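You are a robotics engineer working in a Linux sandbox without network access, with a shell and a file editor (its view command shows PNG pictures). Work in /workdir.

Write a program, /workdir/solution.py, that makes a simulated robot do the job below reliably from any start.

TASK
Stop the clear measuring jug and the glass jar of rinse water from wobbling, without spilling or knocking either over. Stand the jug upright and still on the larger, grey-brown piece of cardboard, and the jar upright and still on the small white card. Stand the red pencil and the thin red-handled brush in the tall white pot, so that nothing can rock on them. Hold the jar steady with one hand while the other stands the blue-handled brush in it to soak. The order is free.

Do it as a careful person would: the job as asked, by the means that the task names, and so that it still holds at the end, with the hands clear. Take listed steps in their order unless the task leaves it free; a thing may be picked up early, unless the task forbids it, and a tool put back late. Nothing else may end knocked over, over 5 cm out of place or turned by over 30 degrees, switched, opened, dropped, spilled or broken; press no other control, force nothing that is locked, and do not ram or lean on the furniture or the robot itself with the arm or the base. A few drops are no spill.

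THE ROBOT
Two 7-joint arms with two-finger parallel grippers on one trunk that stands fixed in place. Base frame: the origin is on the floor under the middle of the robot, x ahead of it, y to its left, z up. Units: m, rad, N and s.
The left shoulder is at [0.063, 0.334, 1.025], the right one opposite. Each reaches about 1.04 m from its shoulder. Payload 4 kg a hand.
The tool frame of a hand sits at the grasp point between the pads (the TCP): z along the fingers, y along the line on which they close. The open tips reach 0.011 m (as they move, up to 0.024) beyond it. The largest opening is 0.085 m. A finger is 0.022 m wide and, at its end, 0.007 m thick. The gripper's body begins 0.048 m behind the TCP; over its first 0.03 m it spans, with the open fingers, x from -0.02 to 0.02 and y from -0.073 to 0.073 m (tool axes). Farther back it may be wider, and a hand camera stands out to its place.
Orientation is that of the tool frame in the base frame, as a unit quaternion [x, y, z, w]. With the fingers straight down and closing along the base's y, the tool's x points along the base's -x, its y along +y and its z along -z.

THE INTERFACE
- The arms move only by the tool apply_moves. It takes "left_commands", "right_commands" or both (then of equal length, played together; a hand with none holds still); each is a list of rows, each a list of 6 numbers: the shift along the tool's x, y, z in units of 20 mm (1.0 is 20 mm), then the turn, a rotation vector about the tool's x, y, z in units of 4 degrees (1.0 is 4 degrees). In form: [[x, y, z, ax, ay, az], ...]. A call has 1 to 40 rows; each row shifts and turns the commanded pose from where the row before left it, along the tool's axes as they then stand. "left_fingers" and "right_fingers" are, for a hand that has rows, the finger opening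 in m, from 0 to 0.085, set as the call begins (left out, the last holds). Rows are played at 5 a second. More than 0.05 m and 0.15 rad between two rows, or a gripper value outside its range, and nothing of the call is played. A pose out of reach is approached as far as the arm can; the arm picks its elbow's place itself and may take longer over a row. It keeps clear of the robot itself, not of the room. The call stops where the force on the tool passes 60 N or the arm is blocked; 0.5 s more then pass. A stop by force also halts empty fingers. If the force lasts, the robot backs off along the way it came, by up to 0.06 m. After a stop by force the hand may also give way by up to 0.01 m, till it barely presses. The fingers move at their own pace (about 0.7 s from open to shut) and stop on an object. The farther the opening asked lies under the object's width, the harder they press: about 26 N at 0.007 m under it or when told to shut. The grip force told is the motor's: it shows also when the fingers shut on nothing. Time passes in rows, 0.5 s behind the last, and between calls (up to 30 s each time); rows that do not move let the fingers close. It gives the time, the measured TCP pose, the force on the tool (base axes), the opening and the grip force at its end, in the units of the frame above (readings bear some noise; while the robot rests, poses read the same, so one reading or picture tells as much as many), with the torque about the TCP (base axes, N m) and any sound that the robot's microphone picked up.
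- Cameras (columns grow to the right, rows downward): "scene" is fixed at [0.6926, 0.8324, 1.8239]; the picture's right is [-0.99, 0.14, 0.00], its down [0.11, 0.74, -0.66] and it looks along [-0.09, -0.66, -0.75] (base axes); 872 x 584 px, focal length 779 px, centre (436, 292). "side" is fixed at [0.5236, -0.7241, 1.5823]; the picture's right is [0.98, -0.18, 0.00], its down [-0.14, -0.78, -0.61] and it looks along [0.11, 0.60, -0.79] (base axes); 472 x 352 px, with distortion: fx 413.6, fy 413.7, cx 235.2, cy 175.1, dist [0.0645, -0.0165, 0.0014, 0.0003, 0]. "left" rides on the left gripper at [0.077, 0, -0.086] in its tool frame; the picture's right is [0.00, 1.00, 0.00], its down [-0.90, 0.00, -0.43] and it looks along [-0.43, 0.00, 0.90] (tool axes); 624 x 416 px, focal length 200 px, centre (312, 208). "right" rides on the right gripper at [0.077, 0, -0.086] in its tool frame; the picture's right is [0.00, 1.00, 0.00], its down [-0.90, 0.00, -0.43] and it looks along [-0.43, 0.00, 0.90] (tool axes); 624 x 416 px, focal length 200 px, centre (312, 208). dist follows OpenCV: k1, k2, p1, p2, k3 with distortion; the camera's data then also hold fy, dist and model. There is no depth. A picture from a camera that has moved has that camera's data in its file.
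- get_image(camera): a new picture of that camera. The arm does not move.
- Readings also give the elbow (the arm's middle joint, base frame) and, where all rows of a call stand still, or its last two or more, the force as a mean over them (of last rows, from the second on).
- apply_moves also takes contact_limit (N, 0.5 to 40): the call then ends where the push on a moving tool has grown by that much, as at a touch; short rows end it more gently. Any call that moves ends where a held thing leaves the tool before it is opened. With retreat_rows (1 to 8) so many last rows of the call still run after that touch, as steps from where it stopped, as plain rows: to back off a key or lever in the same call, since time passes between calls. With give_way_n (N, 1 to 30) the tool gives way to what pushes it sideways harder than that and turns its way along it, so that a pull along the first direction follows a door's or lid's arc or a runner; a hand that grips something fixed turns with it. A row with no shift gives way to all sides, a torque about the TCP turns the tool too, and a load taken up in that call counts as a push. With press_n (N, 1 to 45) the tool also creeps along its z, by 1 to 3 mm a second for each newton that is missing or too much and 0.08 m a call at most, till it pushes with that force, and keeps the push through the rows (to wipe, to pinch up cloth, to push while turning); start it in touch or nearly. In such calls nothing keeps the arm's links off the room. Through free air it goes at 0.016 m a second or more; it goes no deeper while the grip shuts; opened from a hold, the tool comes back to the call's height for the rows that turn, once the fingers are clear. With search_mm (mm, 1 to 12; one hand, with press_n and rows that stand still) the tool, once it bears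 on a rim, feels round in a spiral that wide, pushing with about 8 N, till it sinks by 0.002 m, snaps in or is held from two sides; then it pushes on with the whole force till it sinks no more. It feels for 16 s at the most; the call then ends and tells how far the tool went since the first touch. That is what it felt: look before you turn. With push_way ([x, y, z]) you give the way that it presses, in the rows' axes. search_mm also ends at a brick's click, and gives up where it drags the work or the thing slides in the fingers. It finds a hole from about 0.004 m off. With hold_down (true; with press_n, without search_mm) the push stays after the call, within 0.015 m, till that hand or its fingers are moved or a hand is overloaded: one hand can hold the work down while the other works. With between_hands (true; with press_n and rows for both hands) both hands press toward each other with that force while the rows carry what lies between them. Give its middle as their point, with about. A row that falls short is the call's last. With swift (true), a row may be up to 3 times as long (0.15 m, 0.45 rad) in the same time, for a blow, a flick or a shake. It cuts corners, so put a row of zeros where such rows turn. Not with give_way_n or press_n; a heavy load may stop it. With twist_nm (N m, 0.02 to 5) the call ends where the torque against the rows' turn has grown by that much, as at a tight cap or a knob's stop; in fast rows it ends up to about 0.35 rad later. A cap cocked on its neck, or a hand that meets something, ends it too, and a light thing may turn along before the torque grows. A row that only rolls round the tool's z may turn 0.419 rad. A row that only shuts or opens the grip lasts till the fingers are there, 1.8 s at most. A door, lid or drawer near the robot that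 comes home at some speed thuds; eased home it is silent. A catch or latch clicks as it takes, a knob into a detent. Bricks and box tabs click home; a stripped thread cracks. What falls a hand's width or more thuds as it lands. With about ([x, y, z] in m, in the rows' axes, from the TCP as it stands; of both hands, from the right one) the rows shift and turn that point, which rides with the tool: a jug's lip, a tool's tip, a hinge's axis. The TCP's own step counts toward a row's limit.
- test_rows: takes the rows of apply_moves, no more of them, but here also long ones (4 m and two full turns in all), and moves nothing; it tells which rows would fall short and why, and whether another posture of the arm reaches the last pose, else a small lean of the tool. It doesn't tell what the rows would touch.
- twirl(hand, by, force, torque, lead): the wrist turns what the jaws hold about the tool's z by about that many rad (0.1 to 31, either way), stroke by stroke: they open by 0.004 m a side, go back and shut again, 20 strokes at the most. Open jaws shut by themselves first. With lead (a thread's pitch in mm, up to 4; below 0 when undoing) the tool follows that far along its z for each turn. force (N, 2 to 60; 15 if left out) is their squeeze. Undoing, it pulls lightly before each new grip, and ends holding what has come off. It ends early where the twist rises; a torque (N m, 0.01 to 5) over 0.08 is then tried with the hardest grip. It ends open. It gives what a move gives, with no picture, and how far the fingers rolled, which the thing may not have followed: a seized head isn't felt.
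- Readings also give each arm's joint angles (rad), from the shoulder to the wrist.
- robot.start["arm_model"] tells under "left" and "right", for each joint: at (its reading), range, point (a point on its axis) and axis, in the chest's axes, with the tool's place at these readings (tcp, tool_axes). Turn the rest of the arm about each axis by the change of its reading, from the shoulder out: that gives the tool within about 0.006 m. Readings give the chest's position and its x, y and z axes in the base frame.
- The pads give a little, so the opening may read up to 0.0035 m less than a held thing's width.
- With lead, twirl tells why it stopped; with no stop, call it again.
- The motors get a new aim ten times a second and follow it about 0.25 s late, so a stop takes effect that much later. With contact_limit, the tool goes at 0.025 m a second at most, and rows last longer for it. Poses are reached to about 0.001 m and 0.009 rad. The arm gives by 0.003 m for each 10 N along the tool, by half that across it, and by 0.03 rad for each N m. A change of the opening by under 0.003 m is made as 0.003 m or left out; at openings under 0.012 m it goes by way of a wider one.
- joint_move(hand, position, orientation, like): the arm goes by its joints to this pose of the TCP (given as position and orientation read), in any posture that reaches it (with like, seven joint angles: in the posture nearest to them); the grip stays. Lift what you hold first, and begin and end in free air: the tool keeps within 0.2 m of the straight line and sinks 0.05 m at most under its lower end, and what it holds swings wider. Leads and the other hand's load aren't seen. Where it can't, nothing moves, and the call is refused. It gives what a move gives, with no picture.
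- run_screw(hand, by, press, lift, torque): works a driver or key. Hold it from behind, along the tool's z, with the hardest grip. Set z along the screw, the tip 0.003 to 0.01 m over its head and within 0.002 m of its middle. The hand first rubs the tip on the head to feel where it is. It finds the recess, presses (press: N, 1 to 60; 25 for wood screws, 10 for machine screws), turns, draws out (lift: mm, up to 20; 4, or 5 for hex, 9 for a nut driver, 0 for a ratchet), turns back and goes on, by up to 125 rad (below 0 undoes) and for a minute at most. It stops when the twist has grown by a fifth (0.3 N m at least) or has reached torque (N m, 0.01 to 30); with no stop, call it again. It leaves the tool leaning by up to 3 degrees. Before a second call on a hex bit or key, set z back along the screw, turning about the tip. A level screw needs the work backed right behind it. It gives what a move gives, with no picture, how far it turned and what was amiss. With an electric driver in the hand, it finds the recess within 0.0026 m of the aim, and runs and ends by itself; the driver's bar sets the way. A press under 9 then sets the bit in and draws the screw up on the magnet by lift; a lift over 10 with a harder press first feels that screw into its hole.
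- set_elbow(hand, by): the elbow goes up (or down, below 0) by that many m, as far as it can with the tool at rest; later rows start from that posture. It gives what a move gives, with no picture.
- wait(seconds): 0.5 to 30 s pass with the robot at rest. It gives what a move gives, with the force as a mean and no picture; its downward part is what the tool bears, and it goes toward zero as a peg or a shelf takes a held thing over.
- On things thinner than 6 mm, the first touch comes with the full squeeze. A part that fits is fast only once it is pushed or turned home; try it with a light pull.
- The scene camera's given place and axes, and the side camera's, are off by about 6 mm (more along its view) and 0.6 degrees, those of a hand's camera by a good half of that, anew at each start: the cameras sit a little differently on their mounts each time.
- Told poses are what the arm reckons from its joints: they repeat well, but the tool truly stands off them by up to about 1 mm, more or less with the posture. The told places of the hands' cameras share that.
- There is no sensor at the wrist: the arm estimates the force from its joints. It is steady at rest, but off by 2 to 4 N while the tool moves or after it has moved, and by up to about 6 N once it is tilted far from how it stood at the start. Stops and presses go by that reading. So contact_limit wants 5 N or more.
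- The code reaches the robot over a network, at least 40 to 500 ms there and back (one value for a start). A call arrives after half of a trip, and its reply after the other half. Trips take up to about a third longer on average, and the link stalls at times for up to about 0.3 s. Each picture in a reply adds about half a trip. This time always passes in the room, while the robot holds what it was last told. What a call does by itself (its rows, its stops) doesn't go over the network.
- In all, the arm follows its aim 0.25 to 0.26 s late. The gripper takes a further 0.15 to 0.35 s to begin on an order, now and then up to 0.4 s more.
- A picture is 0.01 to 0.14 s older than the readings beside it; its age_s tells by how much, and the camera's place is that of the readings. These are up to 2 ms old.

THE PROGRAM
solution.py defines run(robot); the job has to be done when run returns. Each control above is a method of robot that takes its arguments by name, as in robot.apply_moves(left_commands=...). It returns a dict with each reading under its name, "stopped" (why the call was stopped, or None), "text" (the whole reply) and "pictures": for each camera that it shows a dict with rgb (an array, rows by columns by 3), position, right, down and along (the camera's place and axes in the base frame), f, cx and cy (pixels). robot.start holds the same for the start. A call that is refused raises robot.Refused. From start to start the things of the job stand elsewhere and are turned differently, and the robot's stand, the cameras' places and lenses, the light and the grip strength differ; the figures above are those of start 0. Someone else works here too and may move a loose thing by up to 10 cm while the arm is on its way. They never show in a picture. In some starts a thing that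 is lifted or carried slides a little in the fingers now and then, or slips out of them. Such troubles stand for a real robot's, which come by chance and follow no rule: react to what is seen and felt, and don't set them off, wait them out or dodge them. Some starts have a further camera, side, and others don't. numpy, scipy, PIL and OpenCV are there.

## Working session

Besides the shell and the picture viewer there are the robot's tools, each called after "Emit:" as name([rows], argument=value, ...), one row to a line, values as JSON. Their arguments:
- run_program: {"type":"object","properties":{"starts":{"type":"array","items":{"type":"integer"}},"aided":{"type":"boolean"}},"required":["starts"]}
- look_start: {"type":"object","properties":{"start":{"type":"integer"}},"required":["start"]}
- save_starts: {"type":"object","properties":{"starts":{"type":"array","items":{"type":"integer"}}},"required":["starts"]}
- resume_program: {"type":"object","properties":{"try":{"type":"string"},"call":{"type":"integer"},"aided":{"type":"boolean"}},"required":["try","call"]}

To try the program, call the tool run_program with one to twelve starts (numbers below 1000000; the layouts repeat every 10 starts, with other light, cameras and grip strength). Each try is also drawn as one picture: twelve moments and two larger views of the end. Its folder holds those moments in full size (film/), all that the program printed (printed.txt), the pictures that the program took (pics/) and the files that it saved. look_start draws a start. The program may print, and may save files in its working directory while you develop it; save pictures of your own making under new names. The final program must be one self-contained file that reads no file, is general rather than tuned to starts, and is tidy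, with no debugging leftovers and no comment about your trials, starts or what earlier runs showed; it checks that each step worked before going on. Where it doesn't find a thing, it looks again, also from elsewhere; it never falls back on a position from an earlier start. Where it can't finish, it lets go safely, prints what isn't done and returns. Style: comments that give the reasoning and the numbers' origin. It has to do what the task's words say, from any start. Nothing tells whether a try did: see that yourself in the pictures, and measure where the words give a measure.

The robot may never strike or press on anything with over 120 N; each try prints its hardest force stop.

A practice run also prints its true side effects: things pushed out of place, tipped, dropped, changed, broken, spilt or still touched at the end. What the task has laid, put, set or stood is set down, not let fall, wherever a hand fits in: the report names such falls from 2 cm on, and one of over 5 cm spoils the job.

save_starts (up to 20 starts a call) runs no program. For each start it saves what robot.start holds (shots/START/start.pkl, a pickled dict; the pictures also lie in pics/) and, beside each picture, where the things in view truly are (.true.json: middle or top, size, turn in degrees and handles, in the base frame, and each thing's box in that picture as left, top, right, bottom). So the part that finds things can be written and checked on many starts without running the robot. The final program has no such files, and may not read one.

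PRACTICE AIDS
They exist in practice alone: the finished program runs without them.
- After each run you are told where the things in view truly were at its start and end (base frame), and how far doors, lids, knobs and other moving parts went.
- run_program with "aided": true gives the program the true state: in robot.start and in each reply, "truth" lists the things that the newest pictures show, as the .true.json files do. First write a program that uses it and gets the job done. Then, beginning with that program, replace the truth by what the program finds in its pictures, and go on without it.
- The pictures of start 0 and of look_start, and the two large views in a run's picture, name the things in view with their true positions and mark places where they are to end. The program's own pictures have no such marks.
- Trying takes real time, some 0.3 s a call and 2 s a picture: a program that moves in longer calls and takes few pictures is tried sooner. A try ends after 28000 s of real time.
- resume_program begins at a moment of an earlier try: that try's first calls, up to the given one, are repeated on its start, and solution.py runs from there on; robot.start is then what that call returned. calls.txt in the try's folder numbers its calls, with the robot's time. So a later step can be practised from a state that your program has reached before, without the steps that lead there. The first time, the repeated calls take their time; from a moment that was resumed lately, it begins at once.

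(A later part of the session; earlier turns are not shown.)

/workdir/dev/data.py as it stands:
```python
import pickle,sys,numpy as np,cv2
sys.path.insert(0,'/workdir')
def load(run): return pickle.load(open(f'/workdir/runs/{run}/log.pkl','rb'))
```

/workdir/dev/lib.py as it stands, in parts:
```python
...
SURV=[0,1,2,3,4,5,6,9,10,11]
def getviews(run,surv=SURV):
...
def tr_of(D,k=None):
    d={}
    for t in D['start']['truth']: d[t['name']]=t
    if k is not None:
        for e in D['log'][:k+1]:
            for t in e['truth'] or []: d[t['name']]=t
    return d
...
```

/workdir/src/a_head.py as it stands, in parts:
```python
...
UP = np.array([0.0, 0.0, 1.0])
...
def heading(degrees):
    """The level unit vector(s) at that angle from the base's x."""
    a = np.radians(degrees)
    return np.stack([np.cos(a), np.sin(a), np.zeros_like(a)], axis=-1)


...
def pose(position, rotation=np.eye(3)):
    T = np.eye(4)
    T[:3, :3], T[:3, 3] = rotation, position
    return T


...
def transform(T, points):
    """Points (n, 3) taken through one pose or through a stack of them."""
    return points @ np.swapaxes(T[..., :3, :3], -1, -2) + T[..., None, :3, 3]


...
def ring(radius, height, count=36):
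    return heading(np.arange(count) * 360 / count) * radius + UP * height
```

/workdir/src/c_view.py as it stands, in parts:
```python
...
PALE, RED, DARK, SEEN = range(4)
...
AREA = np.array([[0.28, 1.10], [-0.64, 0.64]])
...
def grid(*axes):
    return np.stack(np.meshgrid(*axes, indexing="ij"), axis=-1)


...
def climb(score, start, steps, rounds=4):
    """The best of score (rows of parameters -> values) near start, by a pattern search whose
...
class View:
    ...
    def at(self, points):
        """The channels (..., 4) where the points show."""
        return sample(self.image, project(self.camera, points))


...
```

View /workdir/pics/z.png

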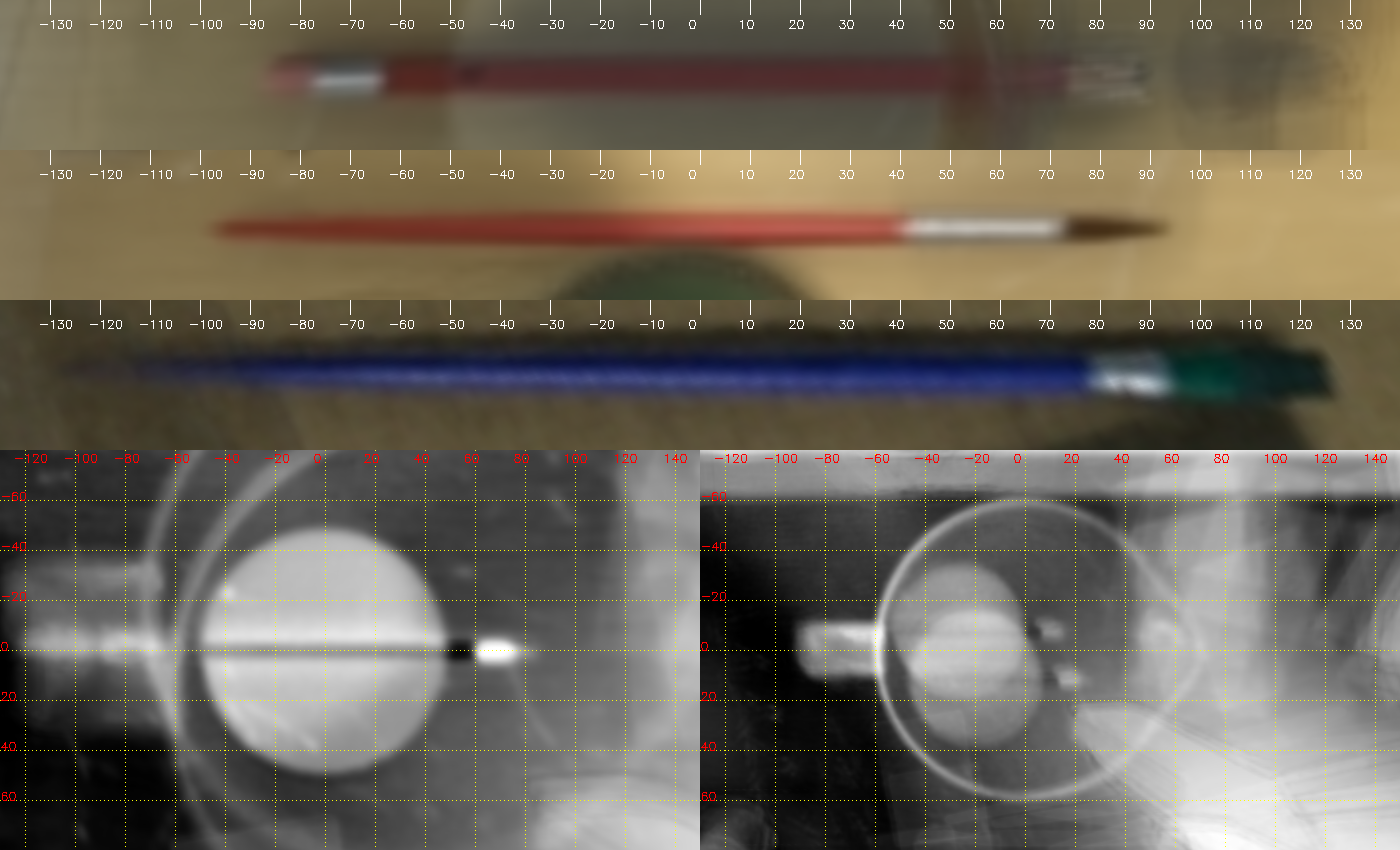

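```bash
cd /workdir; cat >> src/c_view.py <<'E'

class Template:
    """A thing's outline in its own frame, as parts (points, normals, channel, contrast, width).
    Without a width a part is an edge, and the channel is higher by about the contrast behind
    it than before it. With one it is a line that stands out so against both sides."""

    def __init__(self, *parts):
        rows = np.float32([(*point, *(sign * normal), channel, contrast, width)
                           for points, normals, channel, contrast, width in parts
                           for sign in ((1, -1) if width else (1,))
                           for point, normal in zip(points, np.broadcast_to(normals, np.shape(points)))])
        self.points, self.normals = rows[:, :3], rows[:, 3:6]
        self.channel, self.contrast, self.width = rows[:, 6].astype(int), rows[:, 7], rows[:, 8:]

    def fit(self, views, poses, spread=0.0):
        """For a stack of poses, how well the views bear the outline out: about 0.75 if all of
        it shows as due, 0 by chance. The channels are read spread away from each edge, which
        is the misplacement that is put up with, and never less than 1.5 pixels."""
        poses, index = np.float32(poses), np.arange(len(self.points))
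        middles = transform(poses, self.points.mean(axis=0, keepdims=True))[:, 0]
        total, weight, nearest = np.zeros((3, len(poses)))
        for view in views:
            pixel = np.linalg.norm(middles - view.position, axis=1) / view.camera["f"]
            step = np.float32(max(spread, 1.5 * np.median(pixel)))
            inner = view.at(transform(poses, self.points - self.normals * step * (self.width == 0)))
            outer = view.at(transform(poses, self.points + self.normals * (step + self.width / 2)))
            seen = inner[..., SEEN] * outer[..., SEEN]
            rise = (inner - outer)[:, index, self.channel] / self.contrast
            # A strong edge counts little more than a due one; near views count for more.
            near = pixel ** -2
            total += near * (seen * rise / (0.3 + np.abs(rise))).mean(axis=1)
            weight += near * seen.mean(axis=1)
            nearest = np.maximum(nearest, near * seen.any(axis=1))
        return total / np.maximum(weight, 0.6 * nearest + 1)   # what is mostly hidden is not borne out

E
cat > dev/t_dim2.py <<'E'
from lib import *
S=[getviews(f'006_start{s}') for s in range(9)]
def scan(name,ch,c,w,rs,zs,sign=1,Tf=None):
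    M=np.zeros((len(zs),len(rs)))
    for D,V,table,_ in S:
        T=pose([*tr_of(D)[name]['centre'][:2],.75]) if Tf is None else Tf(D)
        for i,z in enumerate(zs):
            for j,r in enumerate(rs):
                M[i,j]+=Template((ring(r,z),ring(sign,0),ch,c,w)).fit(V[2:],T[None])[0]/len(S)
    i,j=np.unravel_index(M.argmax(),M.shape); print(name,ch,c,w,sign,'r',rs[j].round(4),'z',zs[i].round(4),M.max().round(2),'  by z:',M.max(1).round(2))
A=np.arange
scan('rinse jar',DARK,.4,.002,A(.025,.033,.001),A(.078,.09,.002))
scan('rinse jar',RED,-.2,0,A(.024,.034,.001),A(.02,.06,.004))
scan('rinse jar',RED,-.2,0,A(.024,.034,.001),A(0,.02,.004))
scan('rinse jar',DARK,.4,0,A(.024,.034,.001),A(.0,.06,.004))
scan('brush pot',PALE,.4,0,A(.026,.034,.001),A(.119,.131,.002))
scan('brush pot',DARK,-.3,.003,A(.026,.032,.0005),A(.119,.131,.002))
scan('brush pot',DARK,.4,0,A(.024,.032,.001),A(.119,.131,.002))
scan('brush pot',PALE,.3,0,A(.026,.034,.001),A(0,.012,.002))
Tf=lambda D: pose([*tr_of(D)['pencil']['centre'][:2],.756],Rotation.from_euler('y',-8,degrees=True).as_matrix())
scan('j',PALE,.06,.002,A(.057,.062,.0005),A(.139,.151,.002),Tf=Tf)
scan('j',PALE,.12,0,A(.047,.052,.0005),A(-.002,.01,.002),Tf=Tf)
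E
cd dev; time python3 t_dim2.py
```

```text
rinse jar 2 0.4 0.002 1 r 0.028 z 0.086 0.4   by z: [0.14 0.17 0.27 0.4  0.4  0.31]
rinse jar 1 -0.2 0 1 r 0.031 z 0.024 0.64   by z: [0.63 0.64 0.64 0.63 0.62 0.6  0.59 0.58 0.55 0.5 ]
rinse jar 1 -0.2 0 1 r 0.032 z 0.016 0.61   by z: [0.48 0.53 0.56 0.58 0.61]
rinse jar 2 0.4 0 1 r 0.031 z 0.04 0.58   by z: [0.31 0.35 0.41 0.46 0.5  0.54 0.56 0.54 0.54 0.55 0.58 0.57 0.52 0.42
 0.36]
brush pot 0 0.4 0 1 r 0.031 z 0.125 0.57   by z: [0.52 0.54 0.56 0.57 0.54 0.49 0.46]
brush pot 2 -0.3 0.003 1 r 0.029 z 0.125 0.48   by z: [0.28 0.33 0.42 0.48 0.43 0.33 0.28]
brush pot 2 0.4 0 1 r 0.025 z 0.125 0.74   by z: [0.58 0.65 0.71 0.74 0.71 0.65 0.57]
brush pot 0 0.3 0 1 r 0.033 z 0.006 0.32   by z: [0.3  0.31 0.32 0.32 0.32 0.31]
j 0 0.06 0.002 1 r 0.059 z 0.145 0.4   by z: [0.23 0.3  0.36 0.4  0.37 0.28]
j 0 0.12 0 1 r 0.0485 z 0.004 0.65   by z: [0.62 0.64 0.65 0.65 0.65 0.63]
real	0m24.770s
user	0m23.242s
sys	0m1.135s
```

```bash
cd /workdir; python3 - <<'E'
s=open('src/c_view.py').read()
a=s.index("        poses, index = np.float32(poses)")
s=s[:a]+'''        poses, index = np.float32(poses), np.arange(len(self.points))
        marks = transform(poses, self.points[::len(index) // 4])
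        total, weight, nearest = np.zeros((3, len(poses)))
        for view in views:
            shown = view.at(marks)[..., SEEN].any(axis=1)
            if not shown.any():
                continue
            pixel = np.linalg.norm(marks[shown].mean(axis=1) - view.position, axis=1) / view.camera["f"]
            step = np.float32(max(spread, 1.5 * np.median(pixel)))
            inner = view.at(transform(poses[shown], self.points - self.normals * step * (self.width == 0)))
            outer = view.at(transform(poses[shown], self.points + self.normals * (step + self.width / 2)))
            seen = inner[..., SEEN] * outer[..., SEEN]
            rise = (inner[:, index, self.channel] - outer[:, index, self.channel]) / self.contrast
            # A strong edge counts little more than a due one; near views count for more.
            near = pixel ** -2
            total[shown] += near * (seen * rise / (0.3 + np.abs(rise))).mean(axis=1)
            weight[shown] += near * seen.mean(axis=1)
            nearest[shown] = np.maximum(nearest[shown], near)
        return total / np.maximum(weight, 0.6 * nearest + 1)   # what is mostly hidden is not borne out

'''
open('src/c_view.py','w').write(s)
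E
cat > src/d_things.py <<'E'

# ---------------------------------------------------------------- the things
# Sizes and contrasts are as measured in calibrated close pictures of each thing.
# A thing's place is a row: x, y, height of its lowest point, yaw, lean to x, lean to y.

def circle(radius, height, channel, contrast, width=0.0, count=36):
    return ring(radius, height, count), ring(1, 0, count), channel, contrast, width


def segment(start, end, count, normal, channel, contrast, width=0.0):
    return np.linspace(start, end, count), np.array(normal, float), channel, contrast, width


def offsets(x=(0,), y=(0,), height=(0,), yaw=(0,), lean_x=(0,), lean_y=(0,)):
    return grid(x, y, height, yaw, lean_x, lean_y).reshape(-1, 6).astype(float)


class Kind:
    """How one thing looks and how it is searched for. The search begins on a grid of that
    pitch; each stage (template, spread, offsets, keep) tries the offsets on the places that
    the stage before has kept, and the best are then refined with those steps."""

    def __init__(self, name, outline, sure, pitch, stages, steps, foot=0.0):
        self.name, self.outline, self.sure, self.foot = name, outline, sure, foot
        self.pitch, self.stages, self.steps = pitch, stages, steps

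    def poses(self, places):
        lean = np.radians(np.column_stack([-places[:, 5], places[:, 4], np.zeros(len(places))]))
        T = np.tile(np.eye(4), (len(places), 1, 1))
        T[:, :3, :3] = (Rotation.from_rotvec(lean) * Rotation.from_rotvec(np.radians(places[:, 3:4]) * UP)).as_matrix()
        T[:, :3, 3] = places[:, :3] + self.foot * np.sin(np.linalg.norm(lean, axis=1))[:, None] * UP
        return T

    def pose(self, place):
        return self.poses(place[None])[0]

    def fit(self, template, views, places, spread=0.0):
        return np.concatenate([template.fit(views, self.poses(part), spread)
                               for part in np.array_split(places, 1 + len(places) // 5000)])

    def refine(self, views, place, steps=None):
        for spread in (0.003, 0.0):
            place, score = climb(lambda p: self.fit(self.outline, views, p, spread), place, steps or self.steps)
        return place, score

    def search(self, views, table, area=AREA):
        """Likely places in the area with their scores, the best first."""
        places = offsets(np.arange(*area[0], self.pitch), np.arange(*area[1], self.pitch), [table])
        for template, spread, tries, keep in self.stages:
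            places = (places[:, None] + tries).reshape(-1, 6)
            scores = self.fit(template, views, places, spread)
            order = np.argsort(-scores)
            # Only the best of each small cell is kept, so that one false blob can't fill the list.
            cells = np.round(places[order, :2] / (4 * self.pitch))
            places = places[order[np.sort(np.unique(cells, axis=0, return_index=True)[1])[:keep]]]
        return sorted((self.refine(views, place) for place in places), key=lambda found: -found[1])


def sheet(name, length, width, contrast):
    """A flat card: paler than the wood along all four sides."""
    def sides(count):
        x, y, z = length / 2, width / 2, 0.001
        return Template(*[part for s in (1, -1) for part in (
            segment((-0.9 * x, s * y, z), (0.9 * x, s * y, z), count, (0, s, 0), PALE, contrast),
            segment((s * x, -0.85 * y, z), (s * x, 0.85 * y, z), count, (s, 0, 0), PALE, contrast))])

    blob = Template(circle(0.55 * length, 0, PALE, contrast, count=12))
    return Kind(name, sides(10), 0.45, 0.006,
                [(blob, 0.3 * length, offsets(), 40),
                 (sides(4), 0.007, offsets(x=np.arange(-2, 3) * 0.007, y=np.arange(-2, 3) * 0.007,
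                                           yaw=np.arange(0, 180, 10)), 3)],
                [0.003, 0.003, 0, 3, 0, 0])


class Stick(Kind):
    """A pencil or brush. Its x runs from the end that goes down into the pot or jar, at 0, to
    its length. Bands are (from, to, width, channel, contrast); the longest is the handle."""

    def __init__(self, name, length, thickness, bands):
        self.length, self.thickness = length, thickness
        parts = []
        for start, end, width, channel, contrast in bands:
            count = max(3, int((end - start) / 0.007))
            parts.append(segment((start + 0.003, 0, 0), (end - 0.003, 0, 0), count, (0, 1, 0), channel, contrast, width))
            parts += [segment((x, -0.001, 0), (x, 0.001, 0), 3, (s, 0, 0), channel, contrast)
                      for x, s in ((start, -1), (end, 1))]
        start, end, width, channel, contrast = max(bands, key=lambda band: band[1] - band[0])
        spot = Template((np.zeros((4, 3)), heading(np.arange(0, 180, 45)), channel, contrast, width))
        line = Template(segment((-0.04, 0, 0), (0.04, 0, 0), 8, (0, 1, 0), channel, contrast, width))
        outline = Template(*parts)
        super().__init__(name, outline, 0.36, 0.0025,
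                         [(spot, 0.003, offsets(), 150), (line, 0.003, offsets(yaw=np.arange(0, 180, 3)), 12)],
                         [0.0015, 0.0015, 0, 1, 0, 0])

    def search(self, views, table, area=AREA):
        return super().search(views, table + self.thickness / 2, area)

    def refine(self, views, place, steps=None):
        """The place is somewhere along the stick, either way round: slide to where the bands fit."""
        tries = np.array([place + np.r_[-slide * heading(place[3] + turn), turn, 0, 0]
                          for turn in (-2, 0, 2, 178, 180, 182) for slide in np.arange(-0.01, self.length, 0.003)])
        return super().refine(views, tries[self.fit(self.outline, views, tries, 0.003).argmax()], steps)


CARDBOARD = sheet("cardboard", 0.150, 0.090, 0.15)
CARD = sheet("white card", 0.110, 0.070, 0.35)

# The pencil goes in eraser first and the thin brush handle first, which spares point and hairs.
PENCIL = Stick("pencil", 0.172, 0.0075, [(0.008, 0.022, 0.007, PALE, 0.2), (0.022, 0.156, 0.007, RED, 0.25)])
THIN_BRUSH = Stick("thin brush", 0.189, 0.006, [(0.0, 0.137, 0.005, RED, 0.3), (0.137, 0.169, 0.005, PALE, 0.2),
                                                (0.169, 0.187, 0.003, DARK, 0.3)])
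BLUE_BRUSH = Stick("blue brush", 0.253, 0.008, [(0.0, 0.032, 0.010, RED, -0.3), (0.032, 0.048, 0.008, PALE, 0.2),
                                                (0.048, 0.253, 0.007, PALE, 0.5)])

POT_RADIUS, POT_HEIGHT = 0.030, 0.125
POT_OUTLINE = Template(circle(POT_RADIUS + 0.001, POT_HEIGHT, PALE, 0.3), circle(0.0255, POT_HEIGHT, DARK, 0.4),
                       circle(0.029, POT_HEIGHT, DARK, -0.3, 0.003, count=18))
POT = Kind("pot", POT_OUTLINE, 0.38, 0.004, [(POT_OUTLINE, 0.004, offsets(), 4)], [0.002, 0.002, 0, 0, 0, 0])

# The jar shows by the dark ring of its lip and by its green water.
JAR_RADIUS, JAR_HEIGHT = 0.032, 0.085
JAR_OUTLINE = Template(circle(0.028, JAR_HEIGHT, DARK, 0.3, 0.002), circle(0.031, 0.028, RED, -0.15))
JAR = Kind("jar", JAR_OUTLINE, 0.33, 0.004,
           [(Template(circle(0.031, 0.028, RED, -0.15, count=16)), 0.005, offsets(), 12),
            (JAR_OUTLINE, 0.0, offsets(x=np.arange(-4, 5) * 0.002, y=np.arange(-4, 5) * 0.002), 4)],
           [0.002, 0.002, 0, 0, 0, 0], foot=JAR_RADIUS)

# The jug is nearly invisible, but its bottom, rim and handle are a little less yellow than
# the wood behind them. Its x points to the spout.
JUG_FOOT, JUG_RIM, JUG_HEIGHT = 0.049, 0.059, 0.145
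JUG_BOTTOM = circle(JUG_FOOT, 0.004, PALE, 0.1)
SPOUT = 0.012 * np.clip(1 - np.abs((np.arange(48) * 7.5 + 180) % 360 - 180) / 40, 0, 1)[:, None] ** 1.5
JUG_OUTLINE = Template(
    JUG_BOTTOM, (ring(JUG_RIM, JUG_HEIGHT, 48) + SPOUT * ring(1, 0, 48), ring(1, 0, 48), PALE, 0.05, 0.002),
    *[segment((-0.066, s * 0.0105, 0.14), (-0.088, s * 0.0105, 0.14), 8, (0, s, 0), PALE, 0.08) for s in (1, -1)])
LEANS = np.arange(-12, 12.1, 1.0)
JUG = Kind("jug", JUG_OUTLINE, 0.3, 0.005,
           [(Template(JUG_BOTTOM), 0.005, offsets(), 6),
            (Template(JUG_BOTTOM), 0.0, offsets(x=np.arange(-3, 4) * 0.0015, y=np.arange(-3, 4) * 0.0015), 4),
            (Template(circle(JUG_RIM, JUG_HEIGHT, PALE, 0.05, 0.002)), 0.0, offsets(lean_x=LEANS, lean_y=LEANS), 4),
            (JUG_OUTLINE, 0.0, offsets(yaw=np.arange(0, 360, 4)), 3)],
           [0.002, 0.002, 0, 4, 1, 1], foot=JUG_FOOT)

E
cat > dev/t_det.py <<'E'
from lib import *
NAMES={'measuring jug':JUG,'cardboard test panel':CARDBOARD,'white name card':CARD,'rinse jar':JAR,'brush pot':POT,'pencil':PENCIL,'round paint brush':THIN_BRUSH,'flat paint brush':BLUE_BRUSH}
def errof(k,place,t):
    T=k.pose(place)
    if isinstance(k,Stick): c=transform(T,np.array([[k.length/2,0,0]]))[0]; yaw=place[3]+(180 if k is BLUE_BRUSH else 0); dy=(yaw-t['yaw']+180)%360-180
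    elif k is JUG: c=transform(T,np.array([[-0.015,0,.0725]]))[0]; dy=(place[3]+180-t['yaw']+180)%360-180
    else: c=T[:3,3]; dy=(place[3]-t['yaw']+90)%180-90 if k in(CARD,CARDBOARD) else 0
    e=(c[:2]-t['centre'][:2])*1000
    return f"{e[0]:.1f},{e[1]:.1f},{dy:.0f}"+(f" tilt{np.hypot(*place[4:]):.1f}/{t['tilt']}" if k is JUG else '')
if __name__=='__main__':
  only=sys.argv[1:] 
  for n,k in NAMES.items():
    if only and not any(o in n for o in only): continue
    out=[];t0=time.time()
    for s in range(10):
        D,V,table,_=getviews(f'006_start{s}'); tr=tr_of(D)
        r=k.search([V[i] for i in (SURV if s<9 else SURV[:7])],table)
        far=[sc for p,sc in r if np.linalg.norm(p[:2]-r[0][0][:2])>.04]
        out.append(f"[{errof(k,r[0][0],tr[n])} {r[0][1]:.2f}/{max(far,default=0):.2f}]")
    print(n,round((time.time()-t0)/10,1),'s',' '.join(out),flush=True)
E
cd dev; time python3 t_det.py
```

```text
measuring jug 2.7 s [0.7,-1.7,1 tilt7.8/8 0.49/0.19] [0.5,3.4,2 tilt7.8/8 0.48/0.22] [0.2,-0.0,2 tilt7.9/8 0.54/0.25] [-1.5,1.0,-0 tilt7.6/8 0.45/0.00] [-0.0,1.0,0 tilt7.4/8 0.50/0.24] [0.6,-0.6,2 tilt7.8/8 0.47/0.23] [1.0,0.1,2 tilt7.8/8 0.48/0.20] [2.2,0.5,3 tilt8.0/8 0.50/0.00] [0.7,1.3,1 tilt8.0/8 0.50/0.22] [0.5,0.8,1 tilt7.4/8 0.50/0.40]
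cardboard test panel 1.7 s [0.3,-2.0,0 0.79/0.00] [0.0,2.4,0 0.73/0.41] [-0.9,-0.5,-0 0.84/0.46] [-1.7,1.0,-0 0.83/0.36] [1.0,0.6,0 0.77/0.42] [0.0,-1.5,-0 0.83/0.00] [1.1,0.6,0 0.78/0.42] [1.0,0.0,-1 0.82/0.00] [433.9,-268.1,52 0.42/0.32] [0.4,0.6,0 0.84/0.00]
white name card 1.7 s [0.5,-2.0,0 0.78/0.00] [1.0,3.6,0 0.80/0.00] [-0.4,-0.6,-0 0.79/0.00] [-1.7,0.0,-0 0.81/0.00] [0.9,0.9,1 0.78/0.00] [0.9,-1.0,0 0.80/0.00] [0.3,0.3,0 0.78/0.00] [1.0,0.4,-0 0.79/0.00] [1.1,0.8,1 0.78/0.00] [0.8,1.1,0 0.81/0.00]
rinse jar 2.0 s [1.0,-2.2,0 0.61/0.00] [1.0,3.3,0 0.65/0.26] [-0.2,-0.7,0 0.66/0.30] [-1.5,1.3,0 0.66/0.00] [0.5,1.0,0 0.58/0.29] [1.0,-1.0,0 0.66/0.27] [1.0,0.5,0 0.65/0.24] [1.0,0.8,0 0.62/0.25] [0.5,1.3,0 0.58/0.26] [0.8,1.0,0 0.62/0.41]
brush pot 4.3 s [0.0,-3.0,0 0.68/0.22] [0.3,2.5,0 0.68/0.26] [-1.0,-0.7,0 0.72/0.00] [-2.0,1.5,0 0.73/0.29] [1.3,0.0,0 0.62/0.26] [0.5,-0.7,0 0.70/0.23] [-0.2,0.8,0 0.71/0.35] [0.5,1.3,0 0.67/0.32] [0.3,1.5,0 0.62/0.27] [0.3,1.0,0 0.70/0.36]
pencil 3.6 s [0.2,-3.8,-0 0.72/0.68] [0.4,1.1,-0 0.72/0.69] [-0.2,-2.4,0 0.74/0.67] [-1.4,-0.6,-0 0.74/0.70] [0.6,-1.9,0 0.71/0.64] [1.3,-3.0,0 0.69/0.68] [0.6,-2.0,-0 0.71/0.69] [140.9,-161.1,179 0.65/0.65] [0.6,-1.2,-0 0.72/0.63] [0.6,-2.1,0 0.70/0.68]
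round paint brush 3.8 s [0.2,-2.3,0 0.69/0.50] [0.6,3.9,0 0.70/0.53] [-0.6,-0.5,0 0.70/0.48] [-1.6,1.3,-0 0.73/0.53] [0.8,0.8,0 0.66/0.52] [0.8,-0.7,0 0.68/0.48] [0.4,0.8,0 0.70/0.49] [1.2,1.4,-0 0.68/0.44] [0.2,1.4,0 0.63/0.51] [0.7,0.9,-0 0.66/0.48]
flat paint brush 4.2 s [-0.3,0.9,0 0.70/0.00] [1.1,-0.0,-0 0.73/0.00] [-0.2,1.2,-0 0.74/0.00] [-2.2,-2.0,-0 0.71/0.00] [0.6,-2.6,0 0.70/0.00] [0.9,-4.5,-0 0.72/0.00] [0.0,-3.3,0 0.70/0.00] [2.5,-2.7,1 0.73/0.00] [1.9,-3.1,0 0.71/0.00] [-2.1,-0.0,0 0.71/0.00]
real	3m59.728s
user	5m13.366s
sys	0m3.517s
```

```bash
cd /workdir; ls; ls src dev; cat src/a_head.py src/b_arm.py
```

```text
dev
g.py
mont.py
pics
runs
shots
solution.py
src
start0
tr.py
dev:
base0.py
cache
cal_true.pkl
data.py
kin0.py
lib.py
survey_only.py
t_cal.py
t_cal2.py
t_cal3.py
t_cal4.py
t_ch.py
t_det.py
t_dim.py
t_dim2.py

src:
a_head.py
b_arm.py
c_view.py
d_things.py
"""Steady the jug and the jar, put the pencil and the thin brush away, soak the blue brush."""
import itertools

import cv2
import numpy as np
from scipy import ndimage
from scipy.optimize import least_squares, minimize
from scipy.sparse.csgraph import dijkstra
from scipy.spatial import cKDTree
from scipy.spatial.transform import Rotation

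UP = np.array([0.0, 0.0, 1.0])


class Setback(Exception):
    """A step did not work out; the scene has to be looked at afresh."""


# ---------------------------------------------------------------- geometry
# A pose is a 4 x 4 matrix in the base frame. Lengths are in m, angles in degrees unless
# they are joint angles or rotation vectors.

def unit(v):
    return v / np.linalg.norm(v, axis=-1, keepdims=True)


def heading(degrees):
    """The level unit vector(s) at that angle from the base's x."""
    a = np.radians(degrees)
    return np.stack([np.cos(a), np.sin(a), np.zeros_like(a)], axis=-1)


def bearing(v):
    return np.degrees(np.arctan2(v[1], v[0]))


def angle_between(a, b):
    return np.degrees(np.arccos(np.clip(unit(a) @ unit(b), -1, 1)))


def pose(position, rotation=np.eye(3)):
    T = np.eye(4)
    T[:3, :3], T[:3, 3] = rotation, position
    return T


def frame(position, x, z):
    """The pose with this z axis whose x axis is as near to x as can be."""
    z = unit(z)
    y = unit(np.cross(z, x))
    return pose(position, np.column_stack([np.cross(y, z), y, z]))


def aimed(position, azimuth, pitch):
    """A tool pose with the camera uppermost and the fingers pitched that far below level."""
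    h, p = heading(azimuth), np.radians(pitch)
    return frame(position, h * np.sin(p) + UP * np.cos(p), h * np.cos(p) - UP * np.sin(p))


def shifted(T, by):
    return pose(T[:3, 3] + by, T[:3, :3])


def backed(T, distance):
    """The tool pose drawn back along its fingers."""
    return shifted(T, -distance * T[:3, 2])


def transform(T, points):
    """Points (n, 3) taken through one pose or through a stack of them."""
    return points @ np.swapaxes(T[..., :3, :3], -1, -2) + T[..., None, :3, 3]


def blend(A, B, share):
    """The pose that share of the way from A to B; A and B may be stacks."""
    turn = Rotation.from_matrix(np.swapaxes(A[..., :3, :3], -1, -2) @ B[..., :3, :3]).as_rotvec()
    T = A + share * (B - A)
    T[..., :3, :3] = A[..., :3, :3] @ Rotation.from_rotvec(share * turn).as_matrix()
    return T


def gap(A, B):
    """Distance (m) and turn (rad) between two poses."""
    return (np.linalg.norm(A[:3, 3] - B[:3, 3]),
            Rotation.from_matrix(A[:3, :3].T @ B[:3, :3]).magnitude())


def ring(radius, height, count=36):
    return heading(np.arange(count) * 360 / count) * radius + UP * height


# ---------------------------------------------------------------- the arms

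OPEN = 0.085
# Elbow up and the camera facing away from the shoulder: the middle of every joint's range.
REST = np.array([0.0, 0.6, 0.0, 1.5, 0.0, 0.8, 0.0])


def finger_reach(opening):
    """How far the tips stand beyond the TCP. They swing on 57 mm links, from 11 mm when
    open to 24 mm when shut."""
    return 0.024 - 0.057 * (1 - np.sqrt(1 - (opening / 0.114 - 0.087) ** 2))


def hand_balls(opening):
    """Balls (x, y, z, radius in the tool frame) round the hand as one hand's camera shows
    the other. The first four are the finger pads."""
    y, z = opening / 2, finger_reach(opening)
    paired = [(0, y + 0.005, z - 0.011, 0.011), (0, y + 0.006, z - 0.028, 0.012),
              (0, y + 0.016, z - 0.052, 0.019), (0, 0.050 + y / 5, -0.078, 0.019),
              (0, 0.018, -0.074, 0.024), (0.058, 0.028, -0.158, 0.024)]
    balls = [(x, side * y, z, r) for x, y, z, r in paired for side in (1, -1)]
    balls += [(0.084, 0, -0.104, 0.022), (0.055, 0, -0.125, 0.02), (-0.036, 0, -0.106, 0.028)]
    balls += [(0, 0, z, 0.042) for z in np.arange(-0.12, -0.33, -0.04)]
    return np.array(balls)


class Arm:
    """One arm: its readings, its kinematic model and its moves."""

    def __init__(self, robot, name, readings):
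        self.robot, self.name, self.readings = robot, name, readings
        self.side = 1 if name == "left" else -1
        model, chest = robot.start["arm_model"][name], np.array(robot.start["chest position"])
        self.zero = np.array(model["at"])
        self.low, self.high = np.array(model["range"]).T
        self.points, self.axes = np.array(model["point"]) + chest, unit(np.array(model["axis"]))
        axes = np.array(model["tool_axes"])
        self.tool_at_zero = frame(np.array(model["tcp"]) + chest, axes[0], axes[2])
        self.load = np.zeros((0, 4))   # balls round the thing in the hand, in the tool frame

    @property
    def joints(self):
        return np.array(self.readings[self.name + "_joint angles"])

    @property
    def pose(self):
        turn = Rotation.from_quat(self.readings[self.name + "_orientation"])
        return pose(self.readings[self.name + "_position"], turn.as_matrix())

    @property
    def opening(self):
        return self.readings[self.name + "_width"]

    # -- model; q is a stack (n, 7) of postures

    def forward(self, q):
        """Tool poses, and the point and axis of every joint."""
        R, t = np.tile(np.eye(3), (len(q), 1, 1)), np.zeros((len(q), 3))
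        points, axes = [], []
        for i in range(7):
            points.append(R @ self.points[i] + t)
            axes.append(R @ self.axes[i])
            R = R @ Rotation.from_rotvec((q[:, i, None] - self.zero[i]) * self.axes[i]).as_matrix()
            t = points[-1] - R @ self.points[i]
        T = np.tile(np.eye(4), (len(q), 1, 1))
        T[:, :3, :3], T[:, :3, 3] = R, t
        return T @ self.tool_at_zero, np.stack(points, 1), np.stack(axes, 1)

    def solve(self, targets, q, steps, rest=None):
        """Damped least squares from q to the target poses, the spare joint drawn towards
        rest. Gives the postures and what they miss by (m; a turn counts on a 0.3 m lever)."""
        for step in range(steps):
            T, points, axes = self.forward(q)
            turn = Rotation.from_matrix(targets[:, :3, :3] @ np.swapaxes(T[:, :3, :3], 1, 2))
            error = np.hstack([targets[:, :3, 3] - T[:, :3, 3], 0.3 * turn.as_rotvec()])
            Jt = np.concatenate([np.cross(axes, T[:, None, :3, 3] - points), 0.3 * axes], axis=2)
            J = np.swapaxes(Jt, 1, 2)
            pull = 0.2 * (rest - q) if rest is not None and step < steps - 8 else np.zeros_like(q)
            wanted = error[..., None] - J @ pull[..., None]
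            dq = pull + (Jt @ np.linalg.solve(J @ Jt + 1e-4 * np.eye(6), wanted))[..., 0]
            dq /= np.maximum(1, np.abs(dq).max(axis=1, keepdims=True) / 0.3)
            q = np.clip(q + dq, self.low, self.high)
        return q, np.linalg.norm(error, axis=1)

    def balls(self, q, opening, load=None):
        """Centres (n, k, 3) and radii (k) of balls round hand, load, forearm and upper arm."""
        T, points, _ = self.forward(q)
        hand = np.vstack([hand_balls(opening), self.load if load is None else load])
        share = np.linspace(0, 1, 7)[:, None]
        links = [points[:, None, a] * (1 - share) + points[:, None, b] * share
                 for a, b in ((5, 3), (3, 1))]
        return (np.concatenate([transform(T, hand[:, :3])] + links, axis=1),
                np.concatenate([hand[:, 3], np.full(7, 0.05), np.full(7, 0.055)]))

    # -- moves

    def note(self, reply):
        self.readings.update(reply)
        return reply["stopped"]

    def rows(self, target, speed):
        """Rows for a straight move that starts and ends softly, so that water stays calm."""
        start = self.pose
        distance, turn = gap(start, target)
        # 5 rows a second; a cosine ramp peaks at pi / 2 times its mean speed.
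        count = int(np.clip(np.ceil(5 * np.pi / 2 * max(distance, 0.2 * turn) / speed), 2, 40))
        shares = (1 - np.cos(np.linspace(0, np.pi, count + 1))) / 2
        poses = [blend(start, target, share) for share in shares]
        steps = [np.linalg.inv(a) @ b for a, b in zip(poses, poses[1:])]
        return [(s[:3, 3] / 0.02).tolist()
                + (Rotation.from_matrix(s[:3, :3]).as_rotvec(degrees=True) / 4).tolist() for s in steps]

    def play(self, rows, **options):
        return self.note(self.robot.apply_moves(**{self.name + "_commands": rows}, **options))

    def move(self, target, speed=0.12):
        """A straight move through free air."""
        stopped = self.play(self.rows(target, speed))
        distance, turn = gap(self.pose, target)
        if stopped or distance > 0.008 or turn > 0.05:
            raise Setback(f"the {self.name} hand did not get there: {stopped or 'out of reach'}")

    def feel(self, target, force=6.0):
        """A slow straight move that ends at a touch; tells whether it did. The force reading
        wanders by up to 4 N on the move, so less than 6 N would stop it in free air."""
        return bool(self.play(self.rows(target, 0.02), contact_limit=force))

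    def fingers(self, opening):
        """Set the opening and wait the 1.5 s that the slowest gripper takes."""
        self.play([[0.0] * 6] * 6, **{self.name + "_fingers": float(opening)})
        return self.opening

    def swing(self, q):
        """Go to a posture by the joints, in legs so short that each is a plain joint move."""
        start = self.joints
        legs = int(np.ceil(np.abs(q - start).max() / 1.2))
        for leg in range(1, legs + 1):
            via = start + (q - start) * leg / legs
            T = self.forward(via[None])[0][0]
            try:
                stopped = self.note(self.robot.joint_move(
                    hand=self.name, position=T[:3, 3].tolist(), like=via.tolist(),
                    orientation=Rotation.from_matrix(T[:3, :3]).as_quat().tolist()))
            except self.robot.Refused as refusal:
                stopped = str(refusal)
            if stopped:
                raise Setback(f"the {self.name} arm did not get there: {stopped}")
```

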